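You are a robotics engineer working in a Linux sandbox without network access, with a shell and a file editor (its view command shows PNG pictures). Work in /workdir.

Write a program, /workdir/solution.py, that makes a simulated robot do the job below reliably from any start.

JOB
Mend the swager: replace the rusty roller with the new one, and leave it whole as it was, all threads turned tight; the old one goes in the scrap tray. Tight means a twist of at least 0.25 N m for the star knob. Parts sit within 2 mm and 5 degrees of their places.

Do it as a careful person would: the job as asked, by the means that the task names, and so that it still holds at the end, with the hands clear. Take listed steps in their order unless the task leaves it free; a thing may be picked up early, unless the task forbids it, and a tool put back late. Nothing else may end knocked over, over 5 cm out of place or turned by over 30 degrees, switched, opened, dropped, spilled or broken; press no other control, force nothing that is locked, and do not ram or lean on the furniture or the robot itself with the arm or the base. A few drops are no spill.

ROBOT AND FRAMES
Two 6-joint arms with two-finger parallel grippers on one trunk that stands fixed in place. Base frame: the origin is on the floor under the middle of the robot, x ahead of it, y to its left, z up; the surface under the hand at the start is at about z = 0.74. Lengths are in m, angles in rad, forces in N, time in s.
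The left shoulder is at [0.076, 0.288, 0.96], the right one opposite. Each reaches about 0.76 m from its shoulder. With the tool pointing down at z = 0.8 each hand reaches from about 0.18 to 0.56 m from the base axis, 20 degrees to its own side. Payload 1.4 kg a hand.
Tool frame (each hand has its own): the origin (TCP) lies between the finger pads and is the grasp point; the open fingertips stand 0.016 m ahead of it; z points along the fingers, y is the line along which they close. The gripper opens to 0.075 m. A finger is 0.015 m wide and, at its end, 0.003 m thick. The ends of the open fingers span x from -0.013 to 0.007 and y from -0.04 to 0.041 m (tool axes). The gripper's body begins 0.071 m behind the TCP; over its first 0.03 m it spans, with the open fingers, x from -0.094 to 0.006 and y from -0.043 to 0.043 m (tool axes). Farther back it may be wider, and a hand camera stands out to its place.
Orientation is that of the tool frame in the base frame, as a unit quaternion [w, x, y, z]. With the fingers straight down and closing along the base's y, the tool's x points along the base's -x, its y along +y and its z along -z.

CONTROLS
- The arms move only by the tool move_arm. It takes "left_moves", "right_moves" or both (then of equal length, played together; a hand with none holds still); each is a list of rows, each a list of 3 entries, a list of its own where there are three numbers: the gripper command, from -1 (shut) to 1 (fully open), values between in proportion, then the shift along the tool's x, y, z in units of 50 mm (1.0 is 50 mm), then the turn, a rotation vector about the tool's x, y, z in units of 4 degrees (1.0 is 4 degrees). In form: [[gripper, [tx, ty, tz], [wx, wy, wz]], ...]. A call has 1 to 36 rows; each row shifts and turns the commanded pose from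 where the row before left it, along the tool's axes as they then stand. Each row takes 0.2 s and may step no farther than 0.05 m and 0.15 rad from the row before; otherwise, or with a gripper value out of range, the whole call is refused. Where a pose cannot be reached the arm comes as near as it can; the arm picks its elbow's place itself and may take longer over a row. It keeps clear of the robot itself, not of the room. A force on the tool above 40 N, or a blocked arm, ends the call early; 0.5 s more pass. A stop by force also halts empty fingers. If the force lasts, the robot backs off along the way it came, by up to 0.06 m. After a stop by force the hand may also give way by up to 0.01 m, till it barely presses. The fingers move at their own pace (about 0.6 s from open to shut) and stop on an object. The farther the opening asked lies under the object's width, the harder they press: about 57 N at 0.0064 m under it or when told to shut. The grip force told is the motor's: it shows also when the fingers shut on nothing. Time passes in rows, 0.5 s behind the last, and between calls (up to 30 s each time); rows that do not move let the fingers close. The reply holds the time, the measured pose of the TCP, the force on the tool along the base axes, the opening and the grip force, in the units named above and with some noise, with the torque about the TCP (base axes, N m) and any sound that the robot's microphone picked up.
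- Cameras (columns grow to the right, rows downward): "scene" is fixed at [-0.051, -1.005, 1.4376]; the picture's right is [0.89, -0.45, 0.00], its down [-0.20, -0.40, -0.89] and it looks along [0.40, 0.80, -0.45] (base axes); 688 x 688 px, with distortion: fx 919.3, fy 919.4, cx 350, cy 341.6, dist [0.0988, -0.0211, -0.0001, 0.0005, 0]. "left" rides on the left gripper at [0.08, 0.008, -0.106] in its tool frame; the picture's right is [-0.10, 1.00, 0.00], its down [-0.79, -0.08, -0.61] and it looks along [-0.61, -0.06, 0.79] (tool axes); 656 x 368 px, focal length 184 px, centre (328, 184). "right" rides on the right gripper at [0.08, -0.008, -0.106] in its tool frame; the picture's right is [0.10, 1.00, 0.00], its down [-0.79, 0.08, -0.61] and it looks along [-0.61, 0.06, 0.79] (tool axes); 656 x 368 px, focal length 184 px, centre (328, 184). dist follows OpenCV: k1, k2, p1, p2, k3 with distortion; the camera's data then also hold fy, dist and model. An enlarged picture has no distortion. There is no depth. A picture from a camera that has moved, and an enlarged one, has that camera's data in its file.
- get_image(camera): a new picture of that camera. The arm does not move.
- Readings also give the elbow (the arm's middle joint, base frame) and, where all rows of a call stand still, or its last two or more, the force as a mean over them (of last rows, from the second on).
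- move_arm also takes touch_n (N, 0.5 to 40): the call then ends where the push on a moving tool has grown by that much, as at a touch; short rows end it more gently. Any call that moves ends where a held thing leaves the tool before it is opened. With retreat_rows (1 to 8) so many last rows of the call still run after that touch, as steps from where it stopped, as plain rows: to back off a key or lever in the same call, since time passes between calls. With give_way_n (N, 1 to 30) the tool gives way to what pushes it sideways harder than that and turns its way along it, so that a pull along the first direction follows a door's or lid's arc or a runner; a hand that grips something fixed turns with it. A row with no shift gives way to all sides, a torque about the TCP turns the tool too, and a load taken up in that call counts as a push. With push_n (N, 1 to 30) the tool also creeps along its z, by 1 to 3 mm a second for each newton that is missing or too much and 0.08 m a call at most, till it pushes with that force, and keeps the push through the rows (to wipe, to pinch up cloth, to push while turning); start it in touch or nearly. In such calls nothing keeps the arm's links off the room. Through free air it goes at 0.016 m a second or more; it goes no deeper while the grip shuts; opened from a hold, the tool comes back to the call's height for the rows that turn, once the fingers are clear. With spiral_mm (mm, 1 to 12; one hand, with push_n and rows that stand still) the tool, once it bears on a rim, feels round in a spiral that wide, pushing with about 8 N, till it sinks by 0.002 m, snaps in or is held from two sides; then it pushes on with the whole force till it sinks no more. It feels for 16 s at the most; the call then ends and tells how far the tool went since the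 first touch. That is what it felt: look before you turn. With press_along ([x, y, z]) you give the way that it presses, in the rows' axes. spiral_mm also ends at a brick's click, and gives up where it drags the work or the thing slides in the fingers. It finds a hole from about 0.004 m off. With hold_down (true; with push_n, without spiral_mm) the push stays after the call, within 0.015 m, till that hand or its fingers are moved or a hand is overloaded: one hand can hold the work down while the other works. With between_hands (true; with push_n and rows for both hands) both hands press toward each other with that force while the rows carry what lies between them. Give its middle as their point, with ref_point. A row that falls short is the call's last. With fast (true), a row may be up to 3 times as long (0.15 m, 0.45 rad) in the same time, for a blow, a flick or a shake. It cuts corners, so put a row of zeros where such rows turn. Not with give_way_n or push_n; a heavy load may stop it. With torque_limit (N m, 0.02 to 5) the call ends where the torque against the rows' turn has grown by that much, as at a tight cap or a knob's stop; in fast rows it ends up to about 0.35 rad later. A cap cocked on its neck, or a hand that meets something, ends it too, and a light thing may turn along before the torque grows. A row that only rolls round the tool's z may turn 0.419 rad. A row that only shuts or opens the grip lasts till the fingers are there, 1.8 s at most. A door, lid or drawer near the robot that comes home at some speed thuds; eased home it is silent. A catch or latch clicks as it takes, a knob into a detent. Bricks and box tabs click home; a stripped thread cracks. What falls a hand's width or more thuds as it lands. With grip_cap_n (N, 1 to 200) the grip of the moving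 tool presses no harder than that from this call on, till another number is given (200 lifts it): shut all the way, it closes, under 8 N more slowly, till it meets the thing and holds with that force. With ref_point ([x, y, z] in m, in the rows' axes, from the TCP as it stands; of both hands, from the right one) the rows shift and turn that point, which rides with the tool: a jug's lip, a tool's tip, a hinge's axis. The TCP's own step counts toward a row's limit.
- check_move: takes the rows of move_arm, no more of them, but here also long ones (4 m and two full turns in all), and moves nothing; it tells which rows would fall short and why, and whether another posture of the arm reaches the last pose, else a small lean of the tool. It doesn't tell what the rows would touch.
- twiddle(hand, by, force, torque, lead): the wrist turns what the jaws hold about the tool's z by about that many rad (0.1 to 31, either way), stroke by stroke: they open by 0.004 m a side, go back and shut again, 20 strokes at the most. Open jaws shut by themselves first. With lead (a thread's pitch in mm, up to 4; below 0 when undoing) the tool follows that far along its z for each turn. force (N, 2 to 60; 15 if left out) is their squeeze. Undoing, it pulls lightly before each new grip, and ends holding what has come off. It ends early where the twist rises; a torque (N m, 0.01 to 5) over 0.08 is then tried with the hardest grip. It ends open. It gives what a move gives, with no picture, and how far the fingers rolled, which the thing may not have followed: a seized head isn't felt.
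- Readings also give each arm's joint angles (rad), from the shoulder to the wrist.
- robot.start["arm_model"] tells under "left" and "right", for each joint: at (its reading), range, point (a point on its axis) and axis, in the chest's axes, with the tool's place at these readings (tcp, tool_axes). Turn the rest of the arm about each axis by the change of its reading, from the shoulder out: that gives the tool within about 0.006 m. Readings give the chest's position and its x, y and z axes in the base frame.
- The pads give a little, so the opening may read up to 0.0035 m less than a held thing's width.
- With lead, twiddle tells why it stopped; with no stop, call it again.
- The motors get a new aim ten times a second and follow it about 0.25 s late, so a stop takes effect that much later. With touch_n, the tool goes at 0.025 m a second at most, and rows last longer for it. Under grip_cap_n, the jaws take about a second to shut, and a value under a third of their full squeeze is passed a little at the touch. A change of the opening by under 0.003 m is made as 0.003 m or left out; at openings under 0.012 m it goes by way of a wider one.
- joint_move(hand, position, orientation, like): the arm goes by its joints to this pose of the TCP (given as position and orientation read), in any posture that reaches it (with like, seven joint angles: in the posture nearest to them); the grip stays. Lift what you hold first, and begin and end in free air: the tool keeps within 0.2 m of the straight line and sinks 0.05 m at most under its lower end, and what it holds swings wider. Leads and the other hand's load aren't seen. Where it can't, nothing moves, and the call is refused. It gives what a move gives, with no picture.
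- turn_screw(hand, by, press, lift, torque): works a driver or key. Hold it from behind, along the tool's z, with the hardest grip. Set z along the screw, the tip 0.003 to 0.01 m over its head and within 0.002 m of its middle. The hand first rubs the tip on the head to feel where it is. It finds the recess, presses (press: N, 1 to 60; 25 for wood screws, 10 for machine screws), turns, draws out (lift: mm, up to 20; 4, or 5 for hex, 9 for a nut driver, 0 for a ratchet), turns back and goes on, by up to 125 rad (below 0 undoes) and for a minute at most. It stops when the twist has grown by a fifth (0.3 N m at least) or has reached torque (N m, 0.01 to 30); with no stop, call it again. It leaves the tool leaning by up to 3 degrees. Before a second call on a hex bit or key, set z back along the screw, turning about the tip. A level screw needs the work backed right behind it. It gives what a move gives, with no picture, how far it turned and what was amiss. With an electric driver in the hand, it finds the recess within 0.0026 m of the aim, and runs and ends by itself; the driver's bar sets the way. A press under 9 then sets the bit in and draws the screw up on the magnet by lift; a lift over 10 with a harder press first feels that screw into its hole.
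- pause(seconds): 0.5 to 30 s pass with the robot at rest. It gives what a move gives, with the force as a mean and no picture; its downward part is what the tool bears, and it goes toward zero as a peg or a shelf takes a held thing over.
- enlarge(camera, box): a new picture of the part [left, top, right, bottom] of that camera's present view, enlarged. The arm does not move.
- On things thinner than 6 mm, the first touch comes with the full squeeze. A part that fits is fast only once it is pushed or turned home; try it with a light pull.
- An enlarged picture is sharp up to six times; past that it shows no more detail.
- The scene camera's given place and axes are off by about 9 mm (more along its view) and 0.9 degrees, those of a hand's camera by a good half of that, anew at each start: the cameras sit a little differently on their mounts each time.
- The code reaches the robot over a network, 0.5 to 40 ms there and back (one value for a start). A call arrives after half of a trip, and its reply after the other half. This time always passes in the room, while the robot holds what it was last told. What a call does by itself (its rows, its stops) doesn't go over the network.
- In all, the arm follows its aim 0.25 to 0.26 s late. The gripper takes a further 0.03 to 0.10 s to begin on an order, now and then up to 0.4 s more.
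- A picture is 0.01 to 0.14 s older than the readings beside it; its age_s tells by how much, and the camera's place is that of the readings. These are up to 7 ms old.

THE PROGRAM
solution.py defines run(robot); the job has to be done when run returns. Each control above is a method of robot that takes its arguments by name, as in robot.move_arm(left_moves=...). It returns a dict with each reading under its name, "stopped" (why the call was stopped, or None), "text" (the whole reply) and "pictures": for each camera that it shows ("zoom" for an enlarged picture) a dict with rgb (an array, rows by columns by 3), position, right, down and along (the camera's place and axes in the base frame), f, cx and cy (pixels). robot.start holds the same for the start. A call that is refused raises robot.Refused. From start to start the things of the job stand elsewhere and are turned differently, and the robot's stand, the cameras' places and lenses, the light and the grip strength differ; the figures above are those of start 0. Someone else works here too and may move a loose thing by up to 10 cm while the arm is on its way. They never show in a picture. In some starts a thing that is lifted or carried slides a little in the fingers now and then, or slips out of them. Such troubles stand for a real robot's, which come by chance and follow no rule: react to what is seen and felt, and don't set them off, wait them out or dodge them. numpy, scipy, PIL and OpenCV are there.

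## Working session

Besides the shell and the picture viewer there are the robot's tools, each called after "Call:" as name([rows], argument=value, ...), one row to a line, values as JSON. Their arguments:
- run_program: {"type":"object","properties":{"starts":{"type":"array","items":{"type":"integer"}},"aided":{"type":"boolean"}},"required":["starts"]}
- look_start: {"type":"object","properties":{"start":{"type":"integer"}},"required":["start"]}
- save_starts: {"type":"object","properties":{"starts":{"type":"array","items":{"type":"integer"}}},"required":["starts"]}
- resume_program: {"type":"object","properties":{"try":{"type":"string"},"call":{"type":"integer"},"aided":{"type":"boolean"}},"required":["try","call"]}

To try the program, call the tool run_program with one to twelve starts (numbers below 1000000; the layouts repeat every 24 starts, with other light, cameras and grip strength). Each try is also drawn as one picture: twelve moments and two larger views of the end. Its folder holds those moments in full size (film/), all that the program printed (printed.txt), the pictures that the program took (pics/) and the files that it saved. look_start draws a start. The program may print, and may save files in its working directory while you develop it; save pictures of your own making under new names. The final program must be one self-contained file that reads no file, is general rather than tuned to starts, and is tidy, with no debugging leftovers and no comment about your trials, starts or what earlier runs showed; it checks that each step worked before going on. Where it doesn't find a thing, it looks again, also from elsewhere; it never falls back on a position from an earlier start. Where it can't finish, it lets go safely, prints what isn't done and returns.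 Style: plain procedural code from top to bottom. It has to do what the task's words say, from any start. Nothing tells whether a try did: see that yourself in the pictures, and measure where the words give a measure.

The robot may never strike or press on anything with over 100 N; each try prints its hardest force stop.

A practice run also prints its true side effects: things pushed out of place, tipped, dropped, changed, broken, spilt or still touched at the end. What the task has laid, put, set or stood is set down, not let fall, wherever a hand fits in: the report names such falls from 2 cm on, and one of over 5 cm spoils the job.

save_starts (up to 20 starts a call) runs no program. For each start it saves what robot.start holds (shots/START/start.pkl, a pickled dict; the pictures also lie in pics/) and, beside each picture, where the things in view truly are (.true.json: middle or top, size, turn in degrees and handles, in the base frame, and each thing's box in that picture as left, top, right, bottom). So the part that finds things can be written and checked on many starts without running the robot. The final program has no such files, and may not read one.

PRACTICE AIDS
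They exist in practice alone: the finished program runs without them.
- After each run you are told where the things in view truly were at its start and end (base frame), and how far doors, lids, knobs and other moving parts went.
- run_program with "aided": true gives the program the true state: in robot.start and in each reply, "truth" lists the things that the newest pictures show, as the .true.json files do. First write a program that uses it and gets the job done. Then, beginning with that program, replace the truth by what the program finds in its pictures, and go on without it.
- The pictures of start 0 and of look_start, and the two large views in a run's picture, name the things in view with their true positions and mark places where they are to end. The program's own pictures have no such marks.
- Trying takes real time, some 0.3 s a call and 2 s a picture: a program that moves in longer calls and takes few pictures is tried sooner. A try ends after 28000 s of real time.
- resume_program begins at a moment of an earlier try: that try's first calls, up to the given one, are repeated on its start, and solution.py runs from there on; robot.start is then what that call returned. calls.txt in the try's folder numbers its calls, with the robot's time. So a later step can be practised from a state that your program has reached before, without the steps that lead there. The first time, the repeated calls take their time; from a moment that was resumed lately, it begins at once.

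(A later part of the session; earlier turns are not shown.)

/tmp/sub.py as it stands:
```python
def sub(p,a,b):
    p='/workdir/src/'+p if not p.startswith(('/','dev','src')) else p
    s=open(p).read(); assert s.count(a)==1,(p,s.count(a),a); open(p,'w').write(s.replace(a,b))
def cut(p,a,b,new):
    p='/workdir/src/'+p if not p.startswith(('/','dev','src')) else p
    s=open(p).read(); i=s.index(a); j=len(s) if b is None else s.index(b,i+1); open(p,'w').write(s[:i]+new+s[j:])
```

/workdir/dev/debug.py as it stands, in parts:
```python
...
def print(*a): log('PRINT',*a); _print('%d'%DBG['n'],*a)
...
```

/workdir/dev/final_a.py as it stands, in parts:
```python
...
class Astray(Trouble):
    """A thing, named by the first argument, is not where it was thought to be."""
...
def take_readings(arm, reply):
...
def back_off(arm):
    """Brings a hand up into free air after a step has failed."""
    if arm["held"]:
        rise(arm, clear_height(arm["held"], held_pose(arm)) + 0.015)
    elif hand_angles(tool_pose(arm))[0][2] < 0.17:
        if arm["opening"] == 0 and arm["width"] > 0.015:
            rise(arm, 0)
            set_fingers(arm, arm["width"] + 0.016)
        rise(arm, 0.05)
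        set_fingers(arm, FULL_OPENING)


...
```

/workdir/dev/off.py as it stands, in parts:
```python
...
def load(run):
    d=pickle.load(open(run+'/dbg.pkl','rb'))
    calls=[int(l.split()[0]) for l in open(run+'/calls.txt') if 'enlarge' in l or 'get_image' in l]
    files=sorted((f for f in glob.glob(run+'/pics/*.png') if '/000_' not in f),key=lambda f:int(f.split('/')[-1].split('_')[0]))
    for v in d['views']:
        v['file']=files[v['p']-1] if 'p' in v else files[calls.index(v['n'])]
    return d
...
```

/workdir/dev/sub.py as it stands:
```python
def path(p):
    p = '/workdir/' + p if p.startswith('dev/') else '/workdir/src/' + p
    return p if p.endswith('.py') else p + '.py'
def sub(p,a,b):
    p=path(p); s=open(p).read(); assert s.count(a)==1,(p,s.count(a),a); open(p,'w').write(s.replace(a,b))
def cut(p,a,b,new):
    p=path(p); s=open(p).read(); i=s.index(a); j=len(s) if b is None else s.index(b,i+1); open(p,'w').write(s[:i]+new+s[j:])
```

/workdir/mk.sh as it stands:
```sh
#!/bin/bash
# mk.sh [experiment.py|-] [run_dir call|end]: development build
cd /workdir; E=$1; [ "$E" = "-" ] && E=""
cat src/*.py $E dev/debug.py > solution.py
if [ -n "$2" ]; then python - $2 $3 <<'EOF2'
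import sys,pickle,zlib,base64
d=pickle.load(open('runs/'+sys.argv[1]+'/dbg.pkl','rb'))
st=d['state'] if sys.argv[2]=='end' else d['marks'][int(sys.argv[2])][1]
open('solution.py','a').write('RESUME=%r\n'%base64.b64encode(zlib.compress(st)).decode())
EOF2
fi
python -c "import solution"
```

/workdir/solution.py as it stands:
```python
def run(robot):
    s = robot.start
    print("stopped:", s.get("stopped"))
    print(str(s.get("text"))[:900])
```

Call:
resume_program(try="035_start122", call=292, aided=true)

```text
start 122: the program ran to its end; ended at 429 s after 0 calls; force stops 1, the hardest at 55 N; side effects: none; picture: runs/037_start122/film.png
truly, at the start (base frame, m): new roller middle [0.596, 0.275, 0.752], turned 59.0 degrees; black roller middle [0.48, 0.022, 0.792], turned -90.0 degrees; beading disc middle [0.48, 0.1, 0.801], turned -90.0 degrees; ring spacer middle [0.48, 0.1, 0.83], turned -90.0 degrees; bronze collar middle [0.48, 0.178, 0.82], turned -90.0 degrees; bronze collar middle [0.48, 0.022, 0.82], turned -90.0 degrees; bridge bar middle [0.48, 0.1, 0.843], turned -90.0 degrees; star knob middle [0.48, 0.1, 0.862], turned -90.0 degrees; rusty roller middle [0.48, 0.178, 0.792], turned -90.0 degrees; scrap tray top [0.489, -0.194, 0.744], turned -127.0 degrees; scrap tray middle [0.489, -0.194, 0.752], turned -127.0 degrees
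truly, at the end (base frame, m): new roller middle [0.48, 0.178, 0.792], turned 42.0 degrees; black roller middle [0.48, 0.022, 0.792], turned -90.0 degrees; beading disc middle [0.403, 0.315, 0.761], turned -57.0 degrees; ring spacer middle [0.303, 0.373, 0.747], turned 4.0 degrees; bronze collar middle [0.483, 0.397, 0.756], turned -62.0 degrees; bronze collar middle [0.48, 0.022, 0.82], turned -90.0 degrees; bridge bar middle [0.44, 0.452, 0.745], turned 23.0 degrees; star knob middle [0.282, 0.454, 0.754], turned -114.0 degrees; rusty roller middle [0.49, -0.198, 0.756], turned -129.0 degrees; scrap tray top [0.489, -0.194, 0.744], turned -127.0 degrees; leaflet middle [0.766, 0.138, 0.873], turned -92.0 degrees; scrap tray middle [0.489, -0.194, 0.752], turned -127.0 degrees
stopped: None
clock: 429.3
left_position: [0.4765, 0.1759, 0.8055]
left_orientation: [0.208, 0.11, 0.971, -0.036]
left_ft_force: [0.4, 0.4, -1.3]
left_mean force: [0.27, -0.25, -0.1]
left_ft_torque: [-0.01, -0.03, 0.0]
left_width: 0.0678
left_grasp_force: 0.0
left_joint angles: [0.283, 0.581, 0.0, 1.812, 0.325, 1.571, 0.058]
left_elbow: [0.2182, 0.254, 1.1809]
right_position: [0.2588, -0.4025, 1.0144]
right_orientation: [0.031, 0.007, 0.999, -0.002]
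right_ft_force: [0.0, -0.8, -0.1]
right_mean force: [-0.12, 0.02, -0.2]
right_ft_torque: [-0.01, -0.03, -0.02]
right_width: 0.075
right_grasp_force: 0.0
right_joint angles: [-0.415, -0.077, 0.0, 1.754, 1.405, 1.55, -0.4]
right_elbow: [0.06, -0.3, 1.2229]
left joints allow a turn about the tool's z of: [2.094, -2.094]
chest position: [0.0, 0.0001, 0.9601]
chest axes: [[1.0, 0.0, 0.0], [0.0, 1.0, 0.0], [0.0, 0.0, 1.0]]
stops so far: 1, the hardest at 55 N
```

Call:
resume_program(try="035_start122", call=223, aided=true)

```text
start 122: the program ran to its end; ended at 358 s after 0 calls; force stops 0; side effects: swager body is still touched; picture: runs/038_start122/film.png
truly, at the start (base frame, m): new roller middle [0.596, 0.275, 0.752], turned 59.0 degrees; black roller middle [0.48, 0.022, 0.792], turned -90.0 degrees; beading disc middle [0.48, 0.1, 0.801], turned -90.0 degrees; ring spacer middle [0.48, 0.1, 0.83], turned -90.0 degrees; bronze collar middle [0.48, 0.178, 0.82], turned -90.0 degrees; bronze collar middle [0.48, 0.022, 0.82], turned -90.0 degrees; bridge bar middle [0.48, 0.1, 0.843], turned -90.0 degrees; star knob middle [0.48, 0.1, 0.862], turned -90.0 degrees; rusty roller middle [0.48, 0.178, 0.792], turned -90.0 degrees; scrap tray top [0.489, -0.194, 0.744], turned -127.0 degrees; scrap tray middle [0.489, -0.194, 0.752], turned -127.0 degrees
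truly, at the end (base frame, m): new roller middle [0.596, 0.275, 0.752], turned 59.0 degrees; black roller middle [0.48, 0.022, 0.792], turned -90.0 degrees; beading disc middle [0.403, 0.315, 0.761], turned -57.0 degrees; ring spacer middle [0.303, 0.373, 0.747], turned 4.0 degrees; bronze collar middle [0.483, 0.397, 0.756], turned -62.0 degrees; bronze collar middle [0.48, 0.022, 0.82], turned -90.0 degrees; bridge bar middle [0.44, 0.452, 0.745], turned 23.0 degrees; star knob middle [0.282, 0.454, 0.754], turned -114.0 degrees; rusty roller middle [0.48, 0.178, 0.792], turned -92.0 degrees; scrap tray top [0.489, -0.194, 0.744], turned -127.0 degrees; leaflet middle [0.766, 0.138, 0.873], turned -92.0 degrees; scrap tray middle [0.489, -0.194, 0.752], turned -127.0 degrees
stopped: stopped in row 5 (left hand): the held thing left the tool; the commanded pose is now the measured one
clock: 358.0
left_position: [0.4856, 0.1723, 0.8526]
left_orientation: [0.433, 0.102, 0.893, -0.062]
left_ft_force: [0.3, -0.5, -1.3]
left_ft_torque: [0.13, -0.31, 0.34]
left_width: 0.0112
left_grasp_force: 54.9
left_joint angles: [0.298, 0.314, 0.0, 2.269, -0.347, 1.604, 0.056]
left_elbow: [0.1569, 0.27, 1.211]
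right_position: [0.2591, -0.4025, 1.0143]
right_orientation: [0.031, 0.008, 0.999, -0.002]
right_ft_force: [-0.5, -0.1, -0.4]
right_ft_torque: [0.0, -0.03, -0.01]
right_width: 0.075
right_grasp_force: 0.1
right_joint angles: [-0.415, -0.077, 0.0, 1.754, 1.405, 1.55, -0.4]
right_elbow: [0.06, -0.3001, 1.223]
left joints allow a turn about the tool's z of: [2.094, -1.92]
chest position: [0.0, 0.0001, 0.9601]
chest axes: [[1.0, 0.0, 0.0], [0.0, 1.0, 0.0], [0.0, 0.0, 1.0]]
stopped in row 5 (left hand): the held thing left the tool; the commanded pose is now the measured one
```

Call:
resume_program(try="035_start122", call=224, aided=true)

```text
start 122: the program ran to its end; ended at 359 s after 0 calls; force stops 1, the hardest at 55 N; side effects: swager body is still touched; picture: runs/039_start122/film.png
truly, at the start (base frame, m): new roller middle [0.596, 0.275, 0.752], turned 59.0 degrees; black roller middle [0.48, 0.022, 0.792], turned -90.0 degrees; beading disc middle [0.48, 0.1, 0.801], turned -90.0 degrees; ring spacer middle [0.48, 0.1, 0.83], turned -90.0 degrees; bronze collar middle [0.48, 0.178, 0.82], turned -90.0 degrees; bronze collar middle [0.48, 0.022, 0.82], turned -90.0 degrees; bridge bar middle [0.48, 0.1, 0.843], turned -90.0 degrees; star knob middle [0.48, 0.1, 0.862], turned -90.0 degrees; rusty roller middle [0.48, 0.178, 0.792], turned -90.0 degrees; scrap tray top [0.489, -0.194, 0.744], turned -127.0 degrees; scrap tray middle [0.489, -0.194, 0.752], turned -127.0 degrees
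truly, at the end (base frame, m): new roller middle [0.596, 0.275, 0.752], turned 59.0 degrees; black roller middle [0.48, 0.022, 0.792], turned -90.0 degrees; beading disc middle [0.403, 0.315, 0.761], turned -57.0 degrees; ring spacer middle [0.303, 0.373, 0.747], turned 4.0 degrees; bronze collar middle [0.483, 0.397, 0.756], turned -62.0 degrees; bronze collar middle [0.48, 0.022, 0.82], turned -90.0 degrees; bridge bar middle [0.44, 0.452, 0.745], turned 23.0 degrees; star knob middle [0.282, 0.454, 0.754], turned -114.0 degrees; rusty roller middle [0.48, 0.178, 0.792], turned -92.0 degrees; scrap tray top [0.489, -0.194, 0.744], turned -127.0 degrees; leaflet middle [0.766, 0.138, 0.873], turned -92.0 degrees; scrap tray middle [0.489, -0.194, 0.752], turned -127.0 degrees
stopped: stopped in row 5 (left hand): the force on the tool passed its limit at 55 N (the readings are from after the stop); the commanded pose is now the measured one
clock: 359.5
left_position: [0.4861, 0.173, 0.8519]
left_orientation: [0.423, 0.102, 0.898, -0.06]
left_ft_force: [-3.5, 1.2, 1.8]
left_ft_torque: [-0.07, -0.26, 0.08]
left_width: 0.0112
left_grasp_force: 54.9
left_joint angles: [0.295, 0.319, 0.0, 2.244, -0.305, 1.602, 0.056]
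left_elbow: [0.1579, 0.27, 1.211]
right_position: [0.2591, -0.4025, 1.0143]
right_orientation: [0.031, 0.007, 0.999, -0.002]
right_ft_force: [-0.5, -0.1, -0.4]
right_ft_torque: [0.0, -0.03, -0.01]
right_width: 0.075
right_grasp_force: 0.1
right_joint angles: [-0.415, -0.077, 0.0, 1.754, 1.405, 1.55, -0.4]
right_elbow: [0.06, -0.3001, 1.223]
left joints allow a turn about the tool's z of: [2.094, -1.92]
chest position: [-0.0002, 0.0001, 0.9601]
chest axes: [[1.0, 0.0001, 0.0002], [-0.0001, 1.0, 0.0], [-0.0002, 0.0, 1.0]]
stops so far: 1, the hardest at 55 N
stopped in row 5 (left hand): the force on the tool passed
```

```bash
cd /workdir && cat dev/debug.py | head -150
```

```text
# ======== development only
import pickle, time, traceback
np.set_printoptions(precision=2, suppress=True, linewidth=200)
DBG = dict(n=0, p=0, truth={}, S=None, clock=0, sight=[], views=[], marks={}, calls=[], rating=0)
def mmdeg(six): return np.r_[six[:3]*1000, np.degrees(six[3:])].round(1)
class Spy:
    def __init__(s, r):
        s.r=r; s.start=r.start; s.Refused=r.Refused; s.note(r.start)
        if 'RESUME' in globals(): restore(s)
    def note(s, rep):
        for t in rep.get('truth', []):
            if 'centre' in t:
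                n=t['name']
                if n=='bronze collar' and DBG['S'] is not None and abs(t['centre'][1]-DBG['S'][1]+.078)<.004 and abs(t['centre'][0]-DBG['S'][0])<.004: continue
                DBG['truth'][n]=t
                if n=='black roller' and DBG['S'] is None: DBG['S']=np.array(t['centre'])+[0,.078,-.052]
    def __getattr__(s, k):
        f=getattr(s.r,k)
        def g(**kw):
            rep=f(**kw); DBG['calls'].append((k,kw,{a:b for a,b in rep.items() if a not in ('pictures','truth')})); DBG['n']+=1; DBG['p']+=k in ('get_image','enlarge'); s.note(rep); DBG['clock']=rep.get('clock',DBG['clock']); DBG['last']=rep
            extra=[l for l in rep['text'].split('\n') if not l.startswith(('left','right','chest','clock','stopped')) and 'times; it has' not in l]
            if rep['stopped'] or (extra and k not in ('get_image','enlarge')): log('!',(rep['stopped'] or '')[:90],extra)
            return rep
        return g
LOG=[]
def log(*a): LOG.append(' '.join(map(str,(f"[{DBG['n']} {DBG['clock']:.0f}s]",)+a)))
_print=print
def print(*a): log('PRINT',*a); _print('%d'%DBG['n'],*a)
TN={'knob':'star knob','bar':'bridge bar','disc':'beading disc','spacer':'ring spacer','collar':'bronze collar','tray':'scrap tray'}
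def truth(name):
    t=DBG['truth'].get(TN.get(name,name))
    return None if t is None or DBG['S'] is None else ((np.array(t['centre'])-DBG['S'])*1000).round().astype(int).tolist()+[int(t['yaw']),t['tilt']]
_fit=fit
def fit(view, groups, *a, **k):
    p0=dict(view['poses']); res=_fit(view, groups, *a, **k); DBG['share']=res[0].mean(),len(res[0])
    DBG['views'].append(dict(n=DBG['n'],p=view['p'],f=view['f'],centre=view['centre'],eye=view['eye'],before=p0,poses=dict(view['poses']),groups=groups,share=DBG['share']))
    return res
_photo=photograph
def photograph(arm,*a,**k):
    view=_photo(arm,*a,**k); view['p']=DBG['p']
    DBG['views'].append(dict(n=DBG['n'],p=DBG['p'],f=view['f'],centre=view['centre'],eye=view['eye'],before=dict(view['poses']),poses=dict(view['poses']),groups=None,side=arm['side'],held=arm['held'],truth={n:truth(n) for n in SHAPES}))
    return view
_learn=learn_errors
def learn_errors(arm, tool, weight):
    e=gap(tool_pose(arm),tool); _learn(arm,tool,weight)
    DBG['sight'].append(dict(side=arm['side'],joints=arm['joints'].copy(),tool=tool,weight=weight,held=arm['held'],n=DBG['n']))
    log('sight',arm['side'],'%.2f/%d'%DBG['share'],'innov',mmdeg(e),'rest',mmdeg(gap(tool_pose(arm),tool))[:3])
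STATE=('things','mounted','lost','seats','done')
def snapshot():
    return pickle.dumps(dict(arms={h:{k:v for k,v in a.items() if k!='robot'} for h,a in arms.items()},S=DBG['S'],n=DBG['n'],truth=DBG['truth'],**{k:globals()[k] for k in STATE}))
def mark(tag):
    DBG['marks'][DBG['n']]=(tag,snapshot()); log('==',tag)
def restore(robot):
    import base64,zlib
    d=pickle.loads(zlib.decompress(base64.b64decode(RESUME))); DBG['S']=d['S']; DBG['n']=d['n']; DBG['truth']={**d.get('truth',{}),**DBG['truth']}
    for h,a in d['arms'].items(): arms[h]=dict(a,robot=robot)
    for k in STATE: globals()[k].clear(); globals()[k].update(d[k])
_new_arm=new_arm
def new_arm(robot,side):
    if 'RESUME' not in globals(): return _new_arm(robot,side)
    restore(robot); return arms[side]
def st(arm,tag):
    tip,yaw,tilt=hand_angles(tool_pose(arm))
    log(tag,'tip',(tip*1000).round(1),'yaw %.1f tilt %.1f'%(np.degrees(wrapped(yaw)),np.degrees(tilt)),'w %.1f'%(arm['width']*1000),'F',arm['force'],'T',arm['torque'])
_run=run
def run(robot):
    t=time.time()
    try: _run(Spy(robot))
    except Exception as e: log(traceback.format_exc()); print('EXC',repr(e),[f.name for f in traceback.extract_tb(e.__traceback__)][2:])
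    pickle.dump(dict(views=DBG['views'],sight=DBG['sight'],S=DBG['S'],marks=DBG['marks'],calls=DBG['calls'],state=snapshot()),open('dbg.pkl','wb'))
    log('real time',round(time.time()-t),'cpu',round(time.process_time())); open('log.txt','w').write('\n'.join(LOG)+'\n')
MID={'knob':14.2,'bar':5,'collar':16.5,'spacer':7,'disc':21.5,'rusty roller':12,'new roller':12,'tray':12}
def vs(name,P):
    if name in FALLEN: P=P@FALLEN[name]['attitude']
    t=truth(part_of(name)); c=apply(P,[0,0,MID[part_of(name)]/1000])*1000
    return f"{name} {c.round(1)} tilt {np.degrees(P[2,:2]).round(1)} yaw {np.degrees(heading(P[:,0])):.0f}"+('' if t is None else f" true {t} err {(c-t[:3]).round(1)}")
def wrap(fn,after=None,before=None):
    f=globals()[fn]
    def g(*a,**k):
        c=before(*a) if before else None
        r=f(*a,**k)
        if after: after(r,*a)
        return r
    g.__name__=fn; globals()[fn]=g
def lag(arm): return mmdeg(gap(aimed_pose(arm),tool_pose(arm)))[:3]
wrap('attempt',None,lambda robot,step,*a: step.__name__ not in ('back_off','rest') and mark(step.__name__+' '+' '.join(x for x in a if isinstance(x,str))))
wrap('measure',lambda r,*a: DBG.update(rating=r))
wrap('look_at',lambda r,arm,name,*a: log('look_at','%.2f'%r,'%.2f'%DBG['rating'],vs(name,things[name] if r else a[0])))
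wrap('look_at_held',lambda r,arm: log('held %.2f'%r,'moved',mmdeg(gap(np.eye(4),inverse(DBG['g'])@arm['grasp']))[[0,2,4]],vs(arm['held'],held_pose(arm))),lambda arm: DBG.update(g=arm['grasp']))
wrap('line_up',lambda r,arm,*a: log('lined',vs(arm['held'],held_pose(arm))),lambda arm,*a: mark('line up '+arm['held']))
wrap('stir',lambda r,arm,*a: log('stirred %.1f'%(r*1000),'lag',lag(arm),(held_pose(arm)[:3,3]*1000).round(1)))
wrap('slide_down',lambda r,arm,*a: log('slid',r,'lag',lag(arm),vs(arm['held'],held_pose(arm))))
wrap('review',lambda r,arm: r and log('REVIEW changed'))
wrap('pick',lambda arm,*a: log('lifted, sag',lag(arm),'F',arm['force']))
wrap('travel',lambda r,arm,*a: log('carried' if arm['held'] else 'went',arm['side'],'sag',lag(arm)))
wrap('let_go',lambda r,arm,*a: log('let go, lag',lag(arm)),lambda arm,*a: st(arm,'release'))
wrap('approach',lambda arm,*a: st(arm,'approached '+arm['side']))
wrap('settle',lambda r,arm,*a: r or st(arm,'UNSETTLED'))
wrap('swing',lambda r,arm,*a: st(arm,'swing z %.1f'%(things['knob'][2,3]*1000)))
wrap('pull_tight',lambda r,arm,drag: log('pull_tight',r,'drag %.2f'%drag,'T',arm['torque']))
```

```bash
cd /workdir/dev && python - <<'EOF'
from sub import *
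sub('90_run','''    """Brings a hand up into free air after a step has failed."""
''','''    """Brings a hand up into free air after a step has failed.

    Shut fingers open first, since they may have closed on the post of a part that left them.
    """
''')
sub('90_run','''if arm["opening"] == 0 and arm["width"] > 0.015:''','''if arm["opening"] == 0:''')
EOF
cd /workdir && cat > dev/x_post.py <<'EOF'


_next0 = next_step
_once = []
def slipped():
    for arm in arms.values():
        take_readings(arm, arm["robot"].start)
        arm["aim"] = arm["joints"]
    arms["left"]["opening"] = 0.0
    mounted.discard("rusty roller")
    raise Astray("rusty roller", "slipped out of the fingers")
def next_step():
    if not _once:
        _once.append(1)
        return (slipped,)
    return _next0()
EOF
N=$(python -c "
import pickle
d=pickle.load(open('runs/036_start122/dbg.pkl','rb'))
print(min(k for k,v in d['marks'].items() if v[0]=='deliver rusty roller'))"); echo $N; ./mk.sh dev/x_post.py 036_start122 $N && echo built
```

```text
209
built
```

Call:
resume_program(try="035_start122", call=223, aided=true)

```text
start 122: the program ran to its end; ended at 967 s after 441 calls; force stops 0; side effects: none; picture: runs/040_start122/film.png
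truly, at the start (base frame, m): new roller middle [0.596, 0.275, 0.752], turned 59.0 degrees; black roller middle [0.48, 0.022, 0.792], turned -90.0 degrees; beading disc middle [0.48, 0.1, 0.801], turned -90.0 degrees; ring spacer middle [0.48, 0.1, 0.83], turned -90.0 degrees; bronze collar middle [0.48, 0.178, 0.82], turned -90.0 degrees; bronze collar middle [0.48, 0.022, 0.82], turned -90.0 degrees; bridge bar middle [0.48, 0.1, 0.843], turned -90.0 degrees; star knob middle [0.48, 0.1, 0.862], turned -90.0 degrees; rusty roller middle [0.48, 0.178, 0.792], turned -90.0 degrees; scrap tray top [0.489, -0.194, 0.744], turned -127.0 degrees; scrap tray middle [0.489, -0.194, 0.752], turned -127.0 degrees
truly, at the end (base frame, m): new roller middle [0.48, 0.178, 0.792], turned 45.0 degrees; black roller middle [0.48, 0.022, 0.792], turned -90.0 degrees; beading disc middle [0.48, 0.1, 0.801], turned -90.0 degrees; ring spacer middle [0.48, 0.1, 0.83], turned -90.0 degrees; bronze collar middle [0.48, 0.178, 0.82], turned -87.0 degrees; bronze collar middle [0.48, 0.022, 0.82], turned -90.0 degrees; bridge bar middle [0.48, 0.1, 0.843], turned -90.0 degrees; star knob middle [0.48, 0.1, 0.862], turned -157.0 degrees; rusty roller middle [0.491, -0.2, 0.756], turned -129.0 degrees; scrap tray top [0.489, -0.194, 0.744], turned -127.0 degrees; scrap tray middle [0.489, -0.194, 0.752], turned -127.0 degrees
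209 The rusty roller slipped out of the fingers.
366 The collar slipped out of the fingers.
436 The knob slipped out of the fingers.
650 The swager is mended.
```

```bash
cd /workdir && python - <<'EOF'
for r in ('032_start100','035_start120'):
    c=[l.split() for l in open('runs/%s/calls.txt'%r) if l[0].isdigit()]
    t=0;out=[]
    for x in c:
        out.append('%s:%.1f%s'%(x[0],float(x[1])-t,'' if x[-1]=='move_arm' else x[-1][0])); t=float(x[1])
    print(r,' '.join(out[20:165])); print('...',' '.join(out[-175:]))
EOF
grep -l "not between" runs/02[0-9]*/printed.txt runs/03*/printed.txt
```

```text
032_start100 21:4.7 22:0.0e 23:0.2e 24:1.5 25:1.3 26:1.5 27:3.1 28:1.1 29:1.0 30:3.9 31:1.4 32:4.2 33:0.9 34:0.9 35:4.0 36:1.4 37:4.2 38:0.9 39:0.9 40:3.9 41:1.5 42:4.1 43:1.0 44:0.9 45:3.9 46:1.5 47:4.1 48:1.0 49:0.9 50:3.9 51:1.5 52:4.1 53:0.9 54:0.9 55:4.0 56:1.4 57:4.2 58:1.0 59:0.9 60:4.0 61:1.4 62:4.2 63:0.9 64:0.9 65:4.0 66:1.4 67:4.2 68:0.9 69:0.9 70:4.0 71:1.4 72:4.2 73:0.9 74:0.9 75:4.0 76:1.4 77:4.2 78:1.1 79:0.9 80:3.9 81:1.5 82:4.1 83:0.9 84:1.0 85:3.9 86:1.5 87:4.1 88:0.9 89:0.9 90:4.0 91:1.4 92:4.2 93:0.9 94:0.9 95:4.0 96:1.4 97:0.9 98:2.0 99:0.9 100:0.0g 101:0.1e 102:0.1e 103:2.9 104:0.0e 105:0.1e 106:1.4 107:0.9 108:1.3 109:1.0 110:0.9 111:0.9 112:1.4 113:3.0 114:1.1 115:1.3 116:4.0 117:0.9 118:4.2 119:1.1 120:0.9 121:3.9 122:1.0 123:4.1 124:1.2 125:0.9 126:3.9 127:1.4 128:4.2 129:1.1 130:1.0 131:3.9 132:1.4 133:4.2 134:0.9 135:1.3 136:0.0e 137:4.4 138:1.8 139:1.1 140:0.0g 141:0.0e 142:0.1e 143:1.1e 144:1.1e 145:4.1 146:0.0e 147:1.0 148:1.1 149:0.9 150:1.0 151:0.9 152:0.9 153:1.4 154:2.0 155:0.0e 156:4.8 157:0.0g 158:0.1e 159:1.8 160:1.2 161:1.1 162:1.1 163:0.9 164:1.0 165:1.3
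... 429:0.9 430:1.4 431:3.8 432:0.0g 433:0.0e 434:1.0 435:1.0 436:1.3 437:0.9 438:0.9 439:0.9 440:1.5 441:1.5 442:0.0e 443:4.0 444:0.0e 445:0.5e 446:1.1 447:0.9 448:0.9 449:0.9 450:0.0e 451:1.0 452:0.9 453:1.0 454:0.9 455:0.0e 456:1.0 457:0.9 458:1.0 459:0.9 460:0.0e 461:1.0 462:1.1 463:0.9 464:0.9 465:0.9 466:1.0 467:0.0e 468:7.4 469:0.0e 470:7.5 471:0.0e 472:7.5 473:0.1e 474:1.6 475:0.0e 476:0.5e 477:1.0 478:1.0 479:0.0e 480:1.0 481:0.9 482:1.0 483:0.9 484:0.9 485:0.0e 486:1.0 487:1.0 488:1.3 489:1.6 490:0.0e 491:0.1e 492:1.2 493:1.0 494:1.3 495:0.9 496:1.5 497:2.3 498:0.9 499:0.9 500:4.0 501:1.4 502:4.2 503:0.9 504:0.9 505:4.0 506:1.4 507:4.2 508:0.9 509:0.9 510:4.0 511:1.4 512:4.2 513:1.0 514:0.9 515:3.9 516:1.5 517:4.2 518:0.9 519:0.9 520:4.0 521:1.4 522:4.2 523:0.9 524:0.9 525:4.0 526:1.4 527:4.2 528:0.9 529:0.9 530:4.0 531:1.4 532:4.1 533:1.0 534:0.9 535:3.9 536:1.5 537:4.1 538:1.0 539:0.9 540:3.9 541:1.5 542:4.1 543:1.0 544:0.9 545:3.9 546:1.5 547:4.1 548:0.9 549:1.0 550:3.9 551:1.5 552:4.1 553:0.9 554:1.0 555:3.9 556:1.5 557:4.1 558:0.9 559:1.0 560:3.9 561:1.5 562:4.1 563:0.9 564:0.9 565:4.0 566:1.4 567:4.2 568:0.9 569:0.9 570:4.0 571:1.4 572:4.2 573:0.9 574:1.0 575:3.9 576:1.4 577:7.2 578:0.9 579:1.0 580:3.9 581:1.5 582:7.1 583:1.0 584:0.9 585:4.0 586:1.5 587:5.6 588:1.3 589:1.4 590:1.3 591:1.3 592:1.3 593:1.4 594:1.3 595:0.9 596:0.9 597:1.6 598:0.0e 599:0.1e 600:5.0 601:0.0g 602:0.1e 603:0.1e
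035_start120 21:0.1e 22:1.1 23:1.3 24:0.9 25:1.0 26:0.9 27:0.9 28:1.5 29:3.4 30:1.1 31:0.9 32:4.0 33:1.4 34:4.2 35:1.1 36:1.0 37:3.9 38:1.5 39:4.2 40:0.9 41:0.9 42:4.0 43:1.4 44:4.2 45:1.1 46:1.0 47:3.9 48:1.5 49:4.1 50:1.2 51:0.9 52:4.0 53:1.8 54:4.2 55:1.1 56:0.9 57:4.0 58:1.5 59:4.1 60:1.2 61:0.9 62:4.0 63:0.9 64:4.2 65:1.1 66:1.4 67:4.0 68:1.5 69:4.4 70:0.9 71:0.9 72:4.0 73:1.5 74:4.1 75:1.0 76:0.9 77:4.1 78:1.5 79:4.1 80:1.0 81:0.9 82:4.0 83:1.4 84:4.2 85:0.9 86:1.0 87:3.9 88:1.5 89:4.1 90:1.2 91:0.9 92:4.0 93:1.6 94:0.9 95:2.0 96:0.9 97:0.0g 98:0.1e 99:0.2e 100:2.9 101:0.0e 102:0.1e 103:1.1 104:1.0 105:1.4 106:0.9 107:0.9 108:1.0 109:0.9 110:1.5 111:2.9 112:1.2 113:1.3 114:4.0 115:1.4 116:4.2 117:1.0 118:0.9 119:4.0 120:1.4 121:4.2 122:0.9 123:0.9 124:4.0 125:1.5 126:4.3 127:0.9 128:1.0 129:4.0 130:1.4 131:4.2 132:0.9 133:0.9 134:4.1 135:1.4 136:4.2 137:0.9 138:1.2 139:0.0e 140:5.3 141:0.1g 142:0.1e 143:1.8 144:1.1 145:1.0 146:0.9 147:1.4 148:1.5 149:0.0e 150:6.7 151:0.0e 152:1.1 153:1.1 154:1.0 155:1.3 156:1.9 157:0.1e 158:4.6 159:0.0g 160:0.1e 161:1.8 162:1.2 163:1.1 164:1.2 165:0.9
... 415:0.9 416:0.9 417:0.9 418:1.6 419:0.0e 420:4.4 421:0.0e 422:0.1e 423:1.1 424:0.1e 425:0.9 426:1.0 427:0.9 428:1.0 429:0.0e 430:7.4 431:0.0e 432:7.5 433:1.3 434:1.2 435:0.0e 436:1.0 437:0.9 438:1.4 439:4.6 440:0.1g 441:0.0e 442:1.0 443:1.4 444:0.9 445:1.5 446:1.5 447:0.0e 448:4.7 449:0.0e 450:0.1e 451:1.0 452:0.9 453:1.0 454:0.9 455:0.0e 456:1.0 457:1.0 458:0.9 459:1.0 460:0.0e 461:1.0 462:0.9 463:1.0 464:0.9 465:1.0 466:0.9 467:0.0e 468:7.5 469:0.0e 470:7.4 471:0.1e 472:1.0 473:0.9 474:1.6 475:1.6 476:0.0e 477:0.1e 478:1.0 479:1.4 480:0.9 481:1.4 482:2.2 483:0.9 484:1.0 485:3.9 486:1.5 487:4.5 488:1.0 489:0.9 490:4.0 491:1.1 492:4.2 493:0.9 494:1.0 495:3.9 496:1.5 497:4.1 498:1.0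 499:0.9 500:3.9 501:1.5 502:5.0 503:0.9 504:0.9 505:4.0 506:1.6 507:4.2 508:0.9 509:1.0 510:3.9 511:1.5 512:4.5 513:1.0 514:0.9 515:4.0 516:1.4 517:5.0 518:0.9 519:0.9 520:4.0 521:1.5 522:4.5 523:0.9 524:1.0 525:3.9 526:1.5 527:4.2 528:0.9 529:0.9 530:4.0 531:1.4 532:4.2 533:0.9 534:1.0 535:3.9 536:1.5 537:4.9 538:1.0 539:0.9 540:4.0 541:1.6 542:4.6 543:0.9 544:1.0 545:3.9 546:1.5 547:4.5 548:1.0 549:0.9 550:4.0 551:1.4 552:4.2 553:0.9 554:1.0 555:3.9 556:1.5 557:4.1 558:1.0 559:0.9 560:4.0 561:1.4 562:8.4 563:0.9 564:1.0 565:3.9 566:1.5 567:8.0 568:0.9 569:0.9 570:4.0 571:1.4 572:6.9 573:1.3 574:1.4 575:1.3 576:1.4 577:1.3 578:1.3 579:1.4 580:1.3 581:0.9 582:1.0 583:1.6 584:0.1e 585:0.1e 586:4.7 587:0.0g 588:0.1e 589:0.6e
runs/021_start1/printed.txt
runs/021_start2/printed.txt
runs/021_start5/printed.txt
runs/032_start100/printed.txt
runs/035_start118/printed.txt
runs/035_start120/printed.txt
```

```bash
cd /workdir && cat src/*.py > solution.py && python -c "import solution" && diff dev/final_a.py solution.py; cp solution.py dev/final_b.py; md5sum solution.py; grep -n -i -E "truth|debug|pickle|open\(|trial|TODO" solution.py; awk 'length>115' solution.py | wc -l
```

```text
1606c1606,1609
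<     """Brings a hand up into free air after a step has failed."""
---
>     """Brings a hand up into free air after a step has failed.
> 
>     Shut fingers open first, since they may have closed on the post of a part that left them.
>     """
1610c1613
<         if arm["opening"] == 0 and arm["width"] > 0.015:
---
>         if arm["opening"] == 0:
5977021c862f7340a228a7e47b393740  solution.py
0
```

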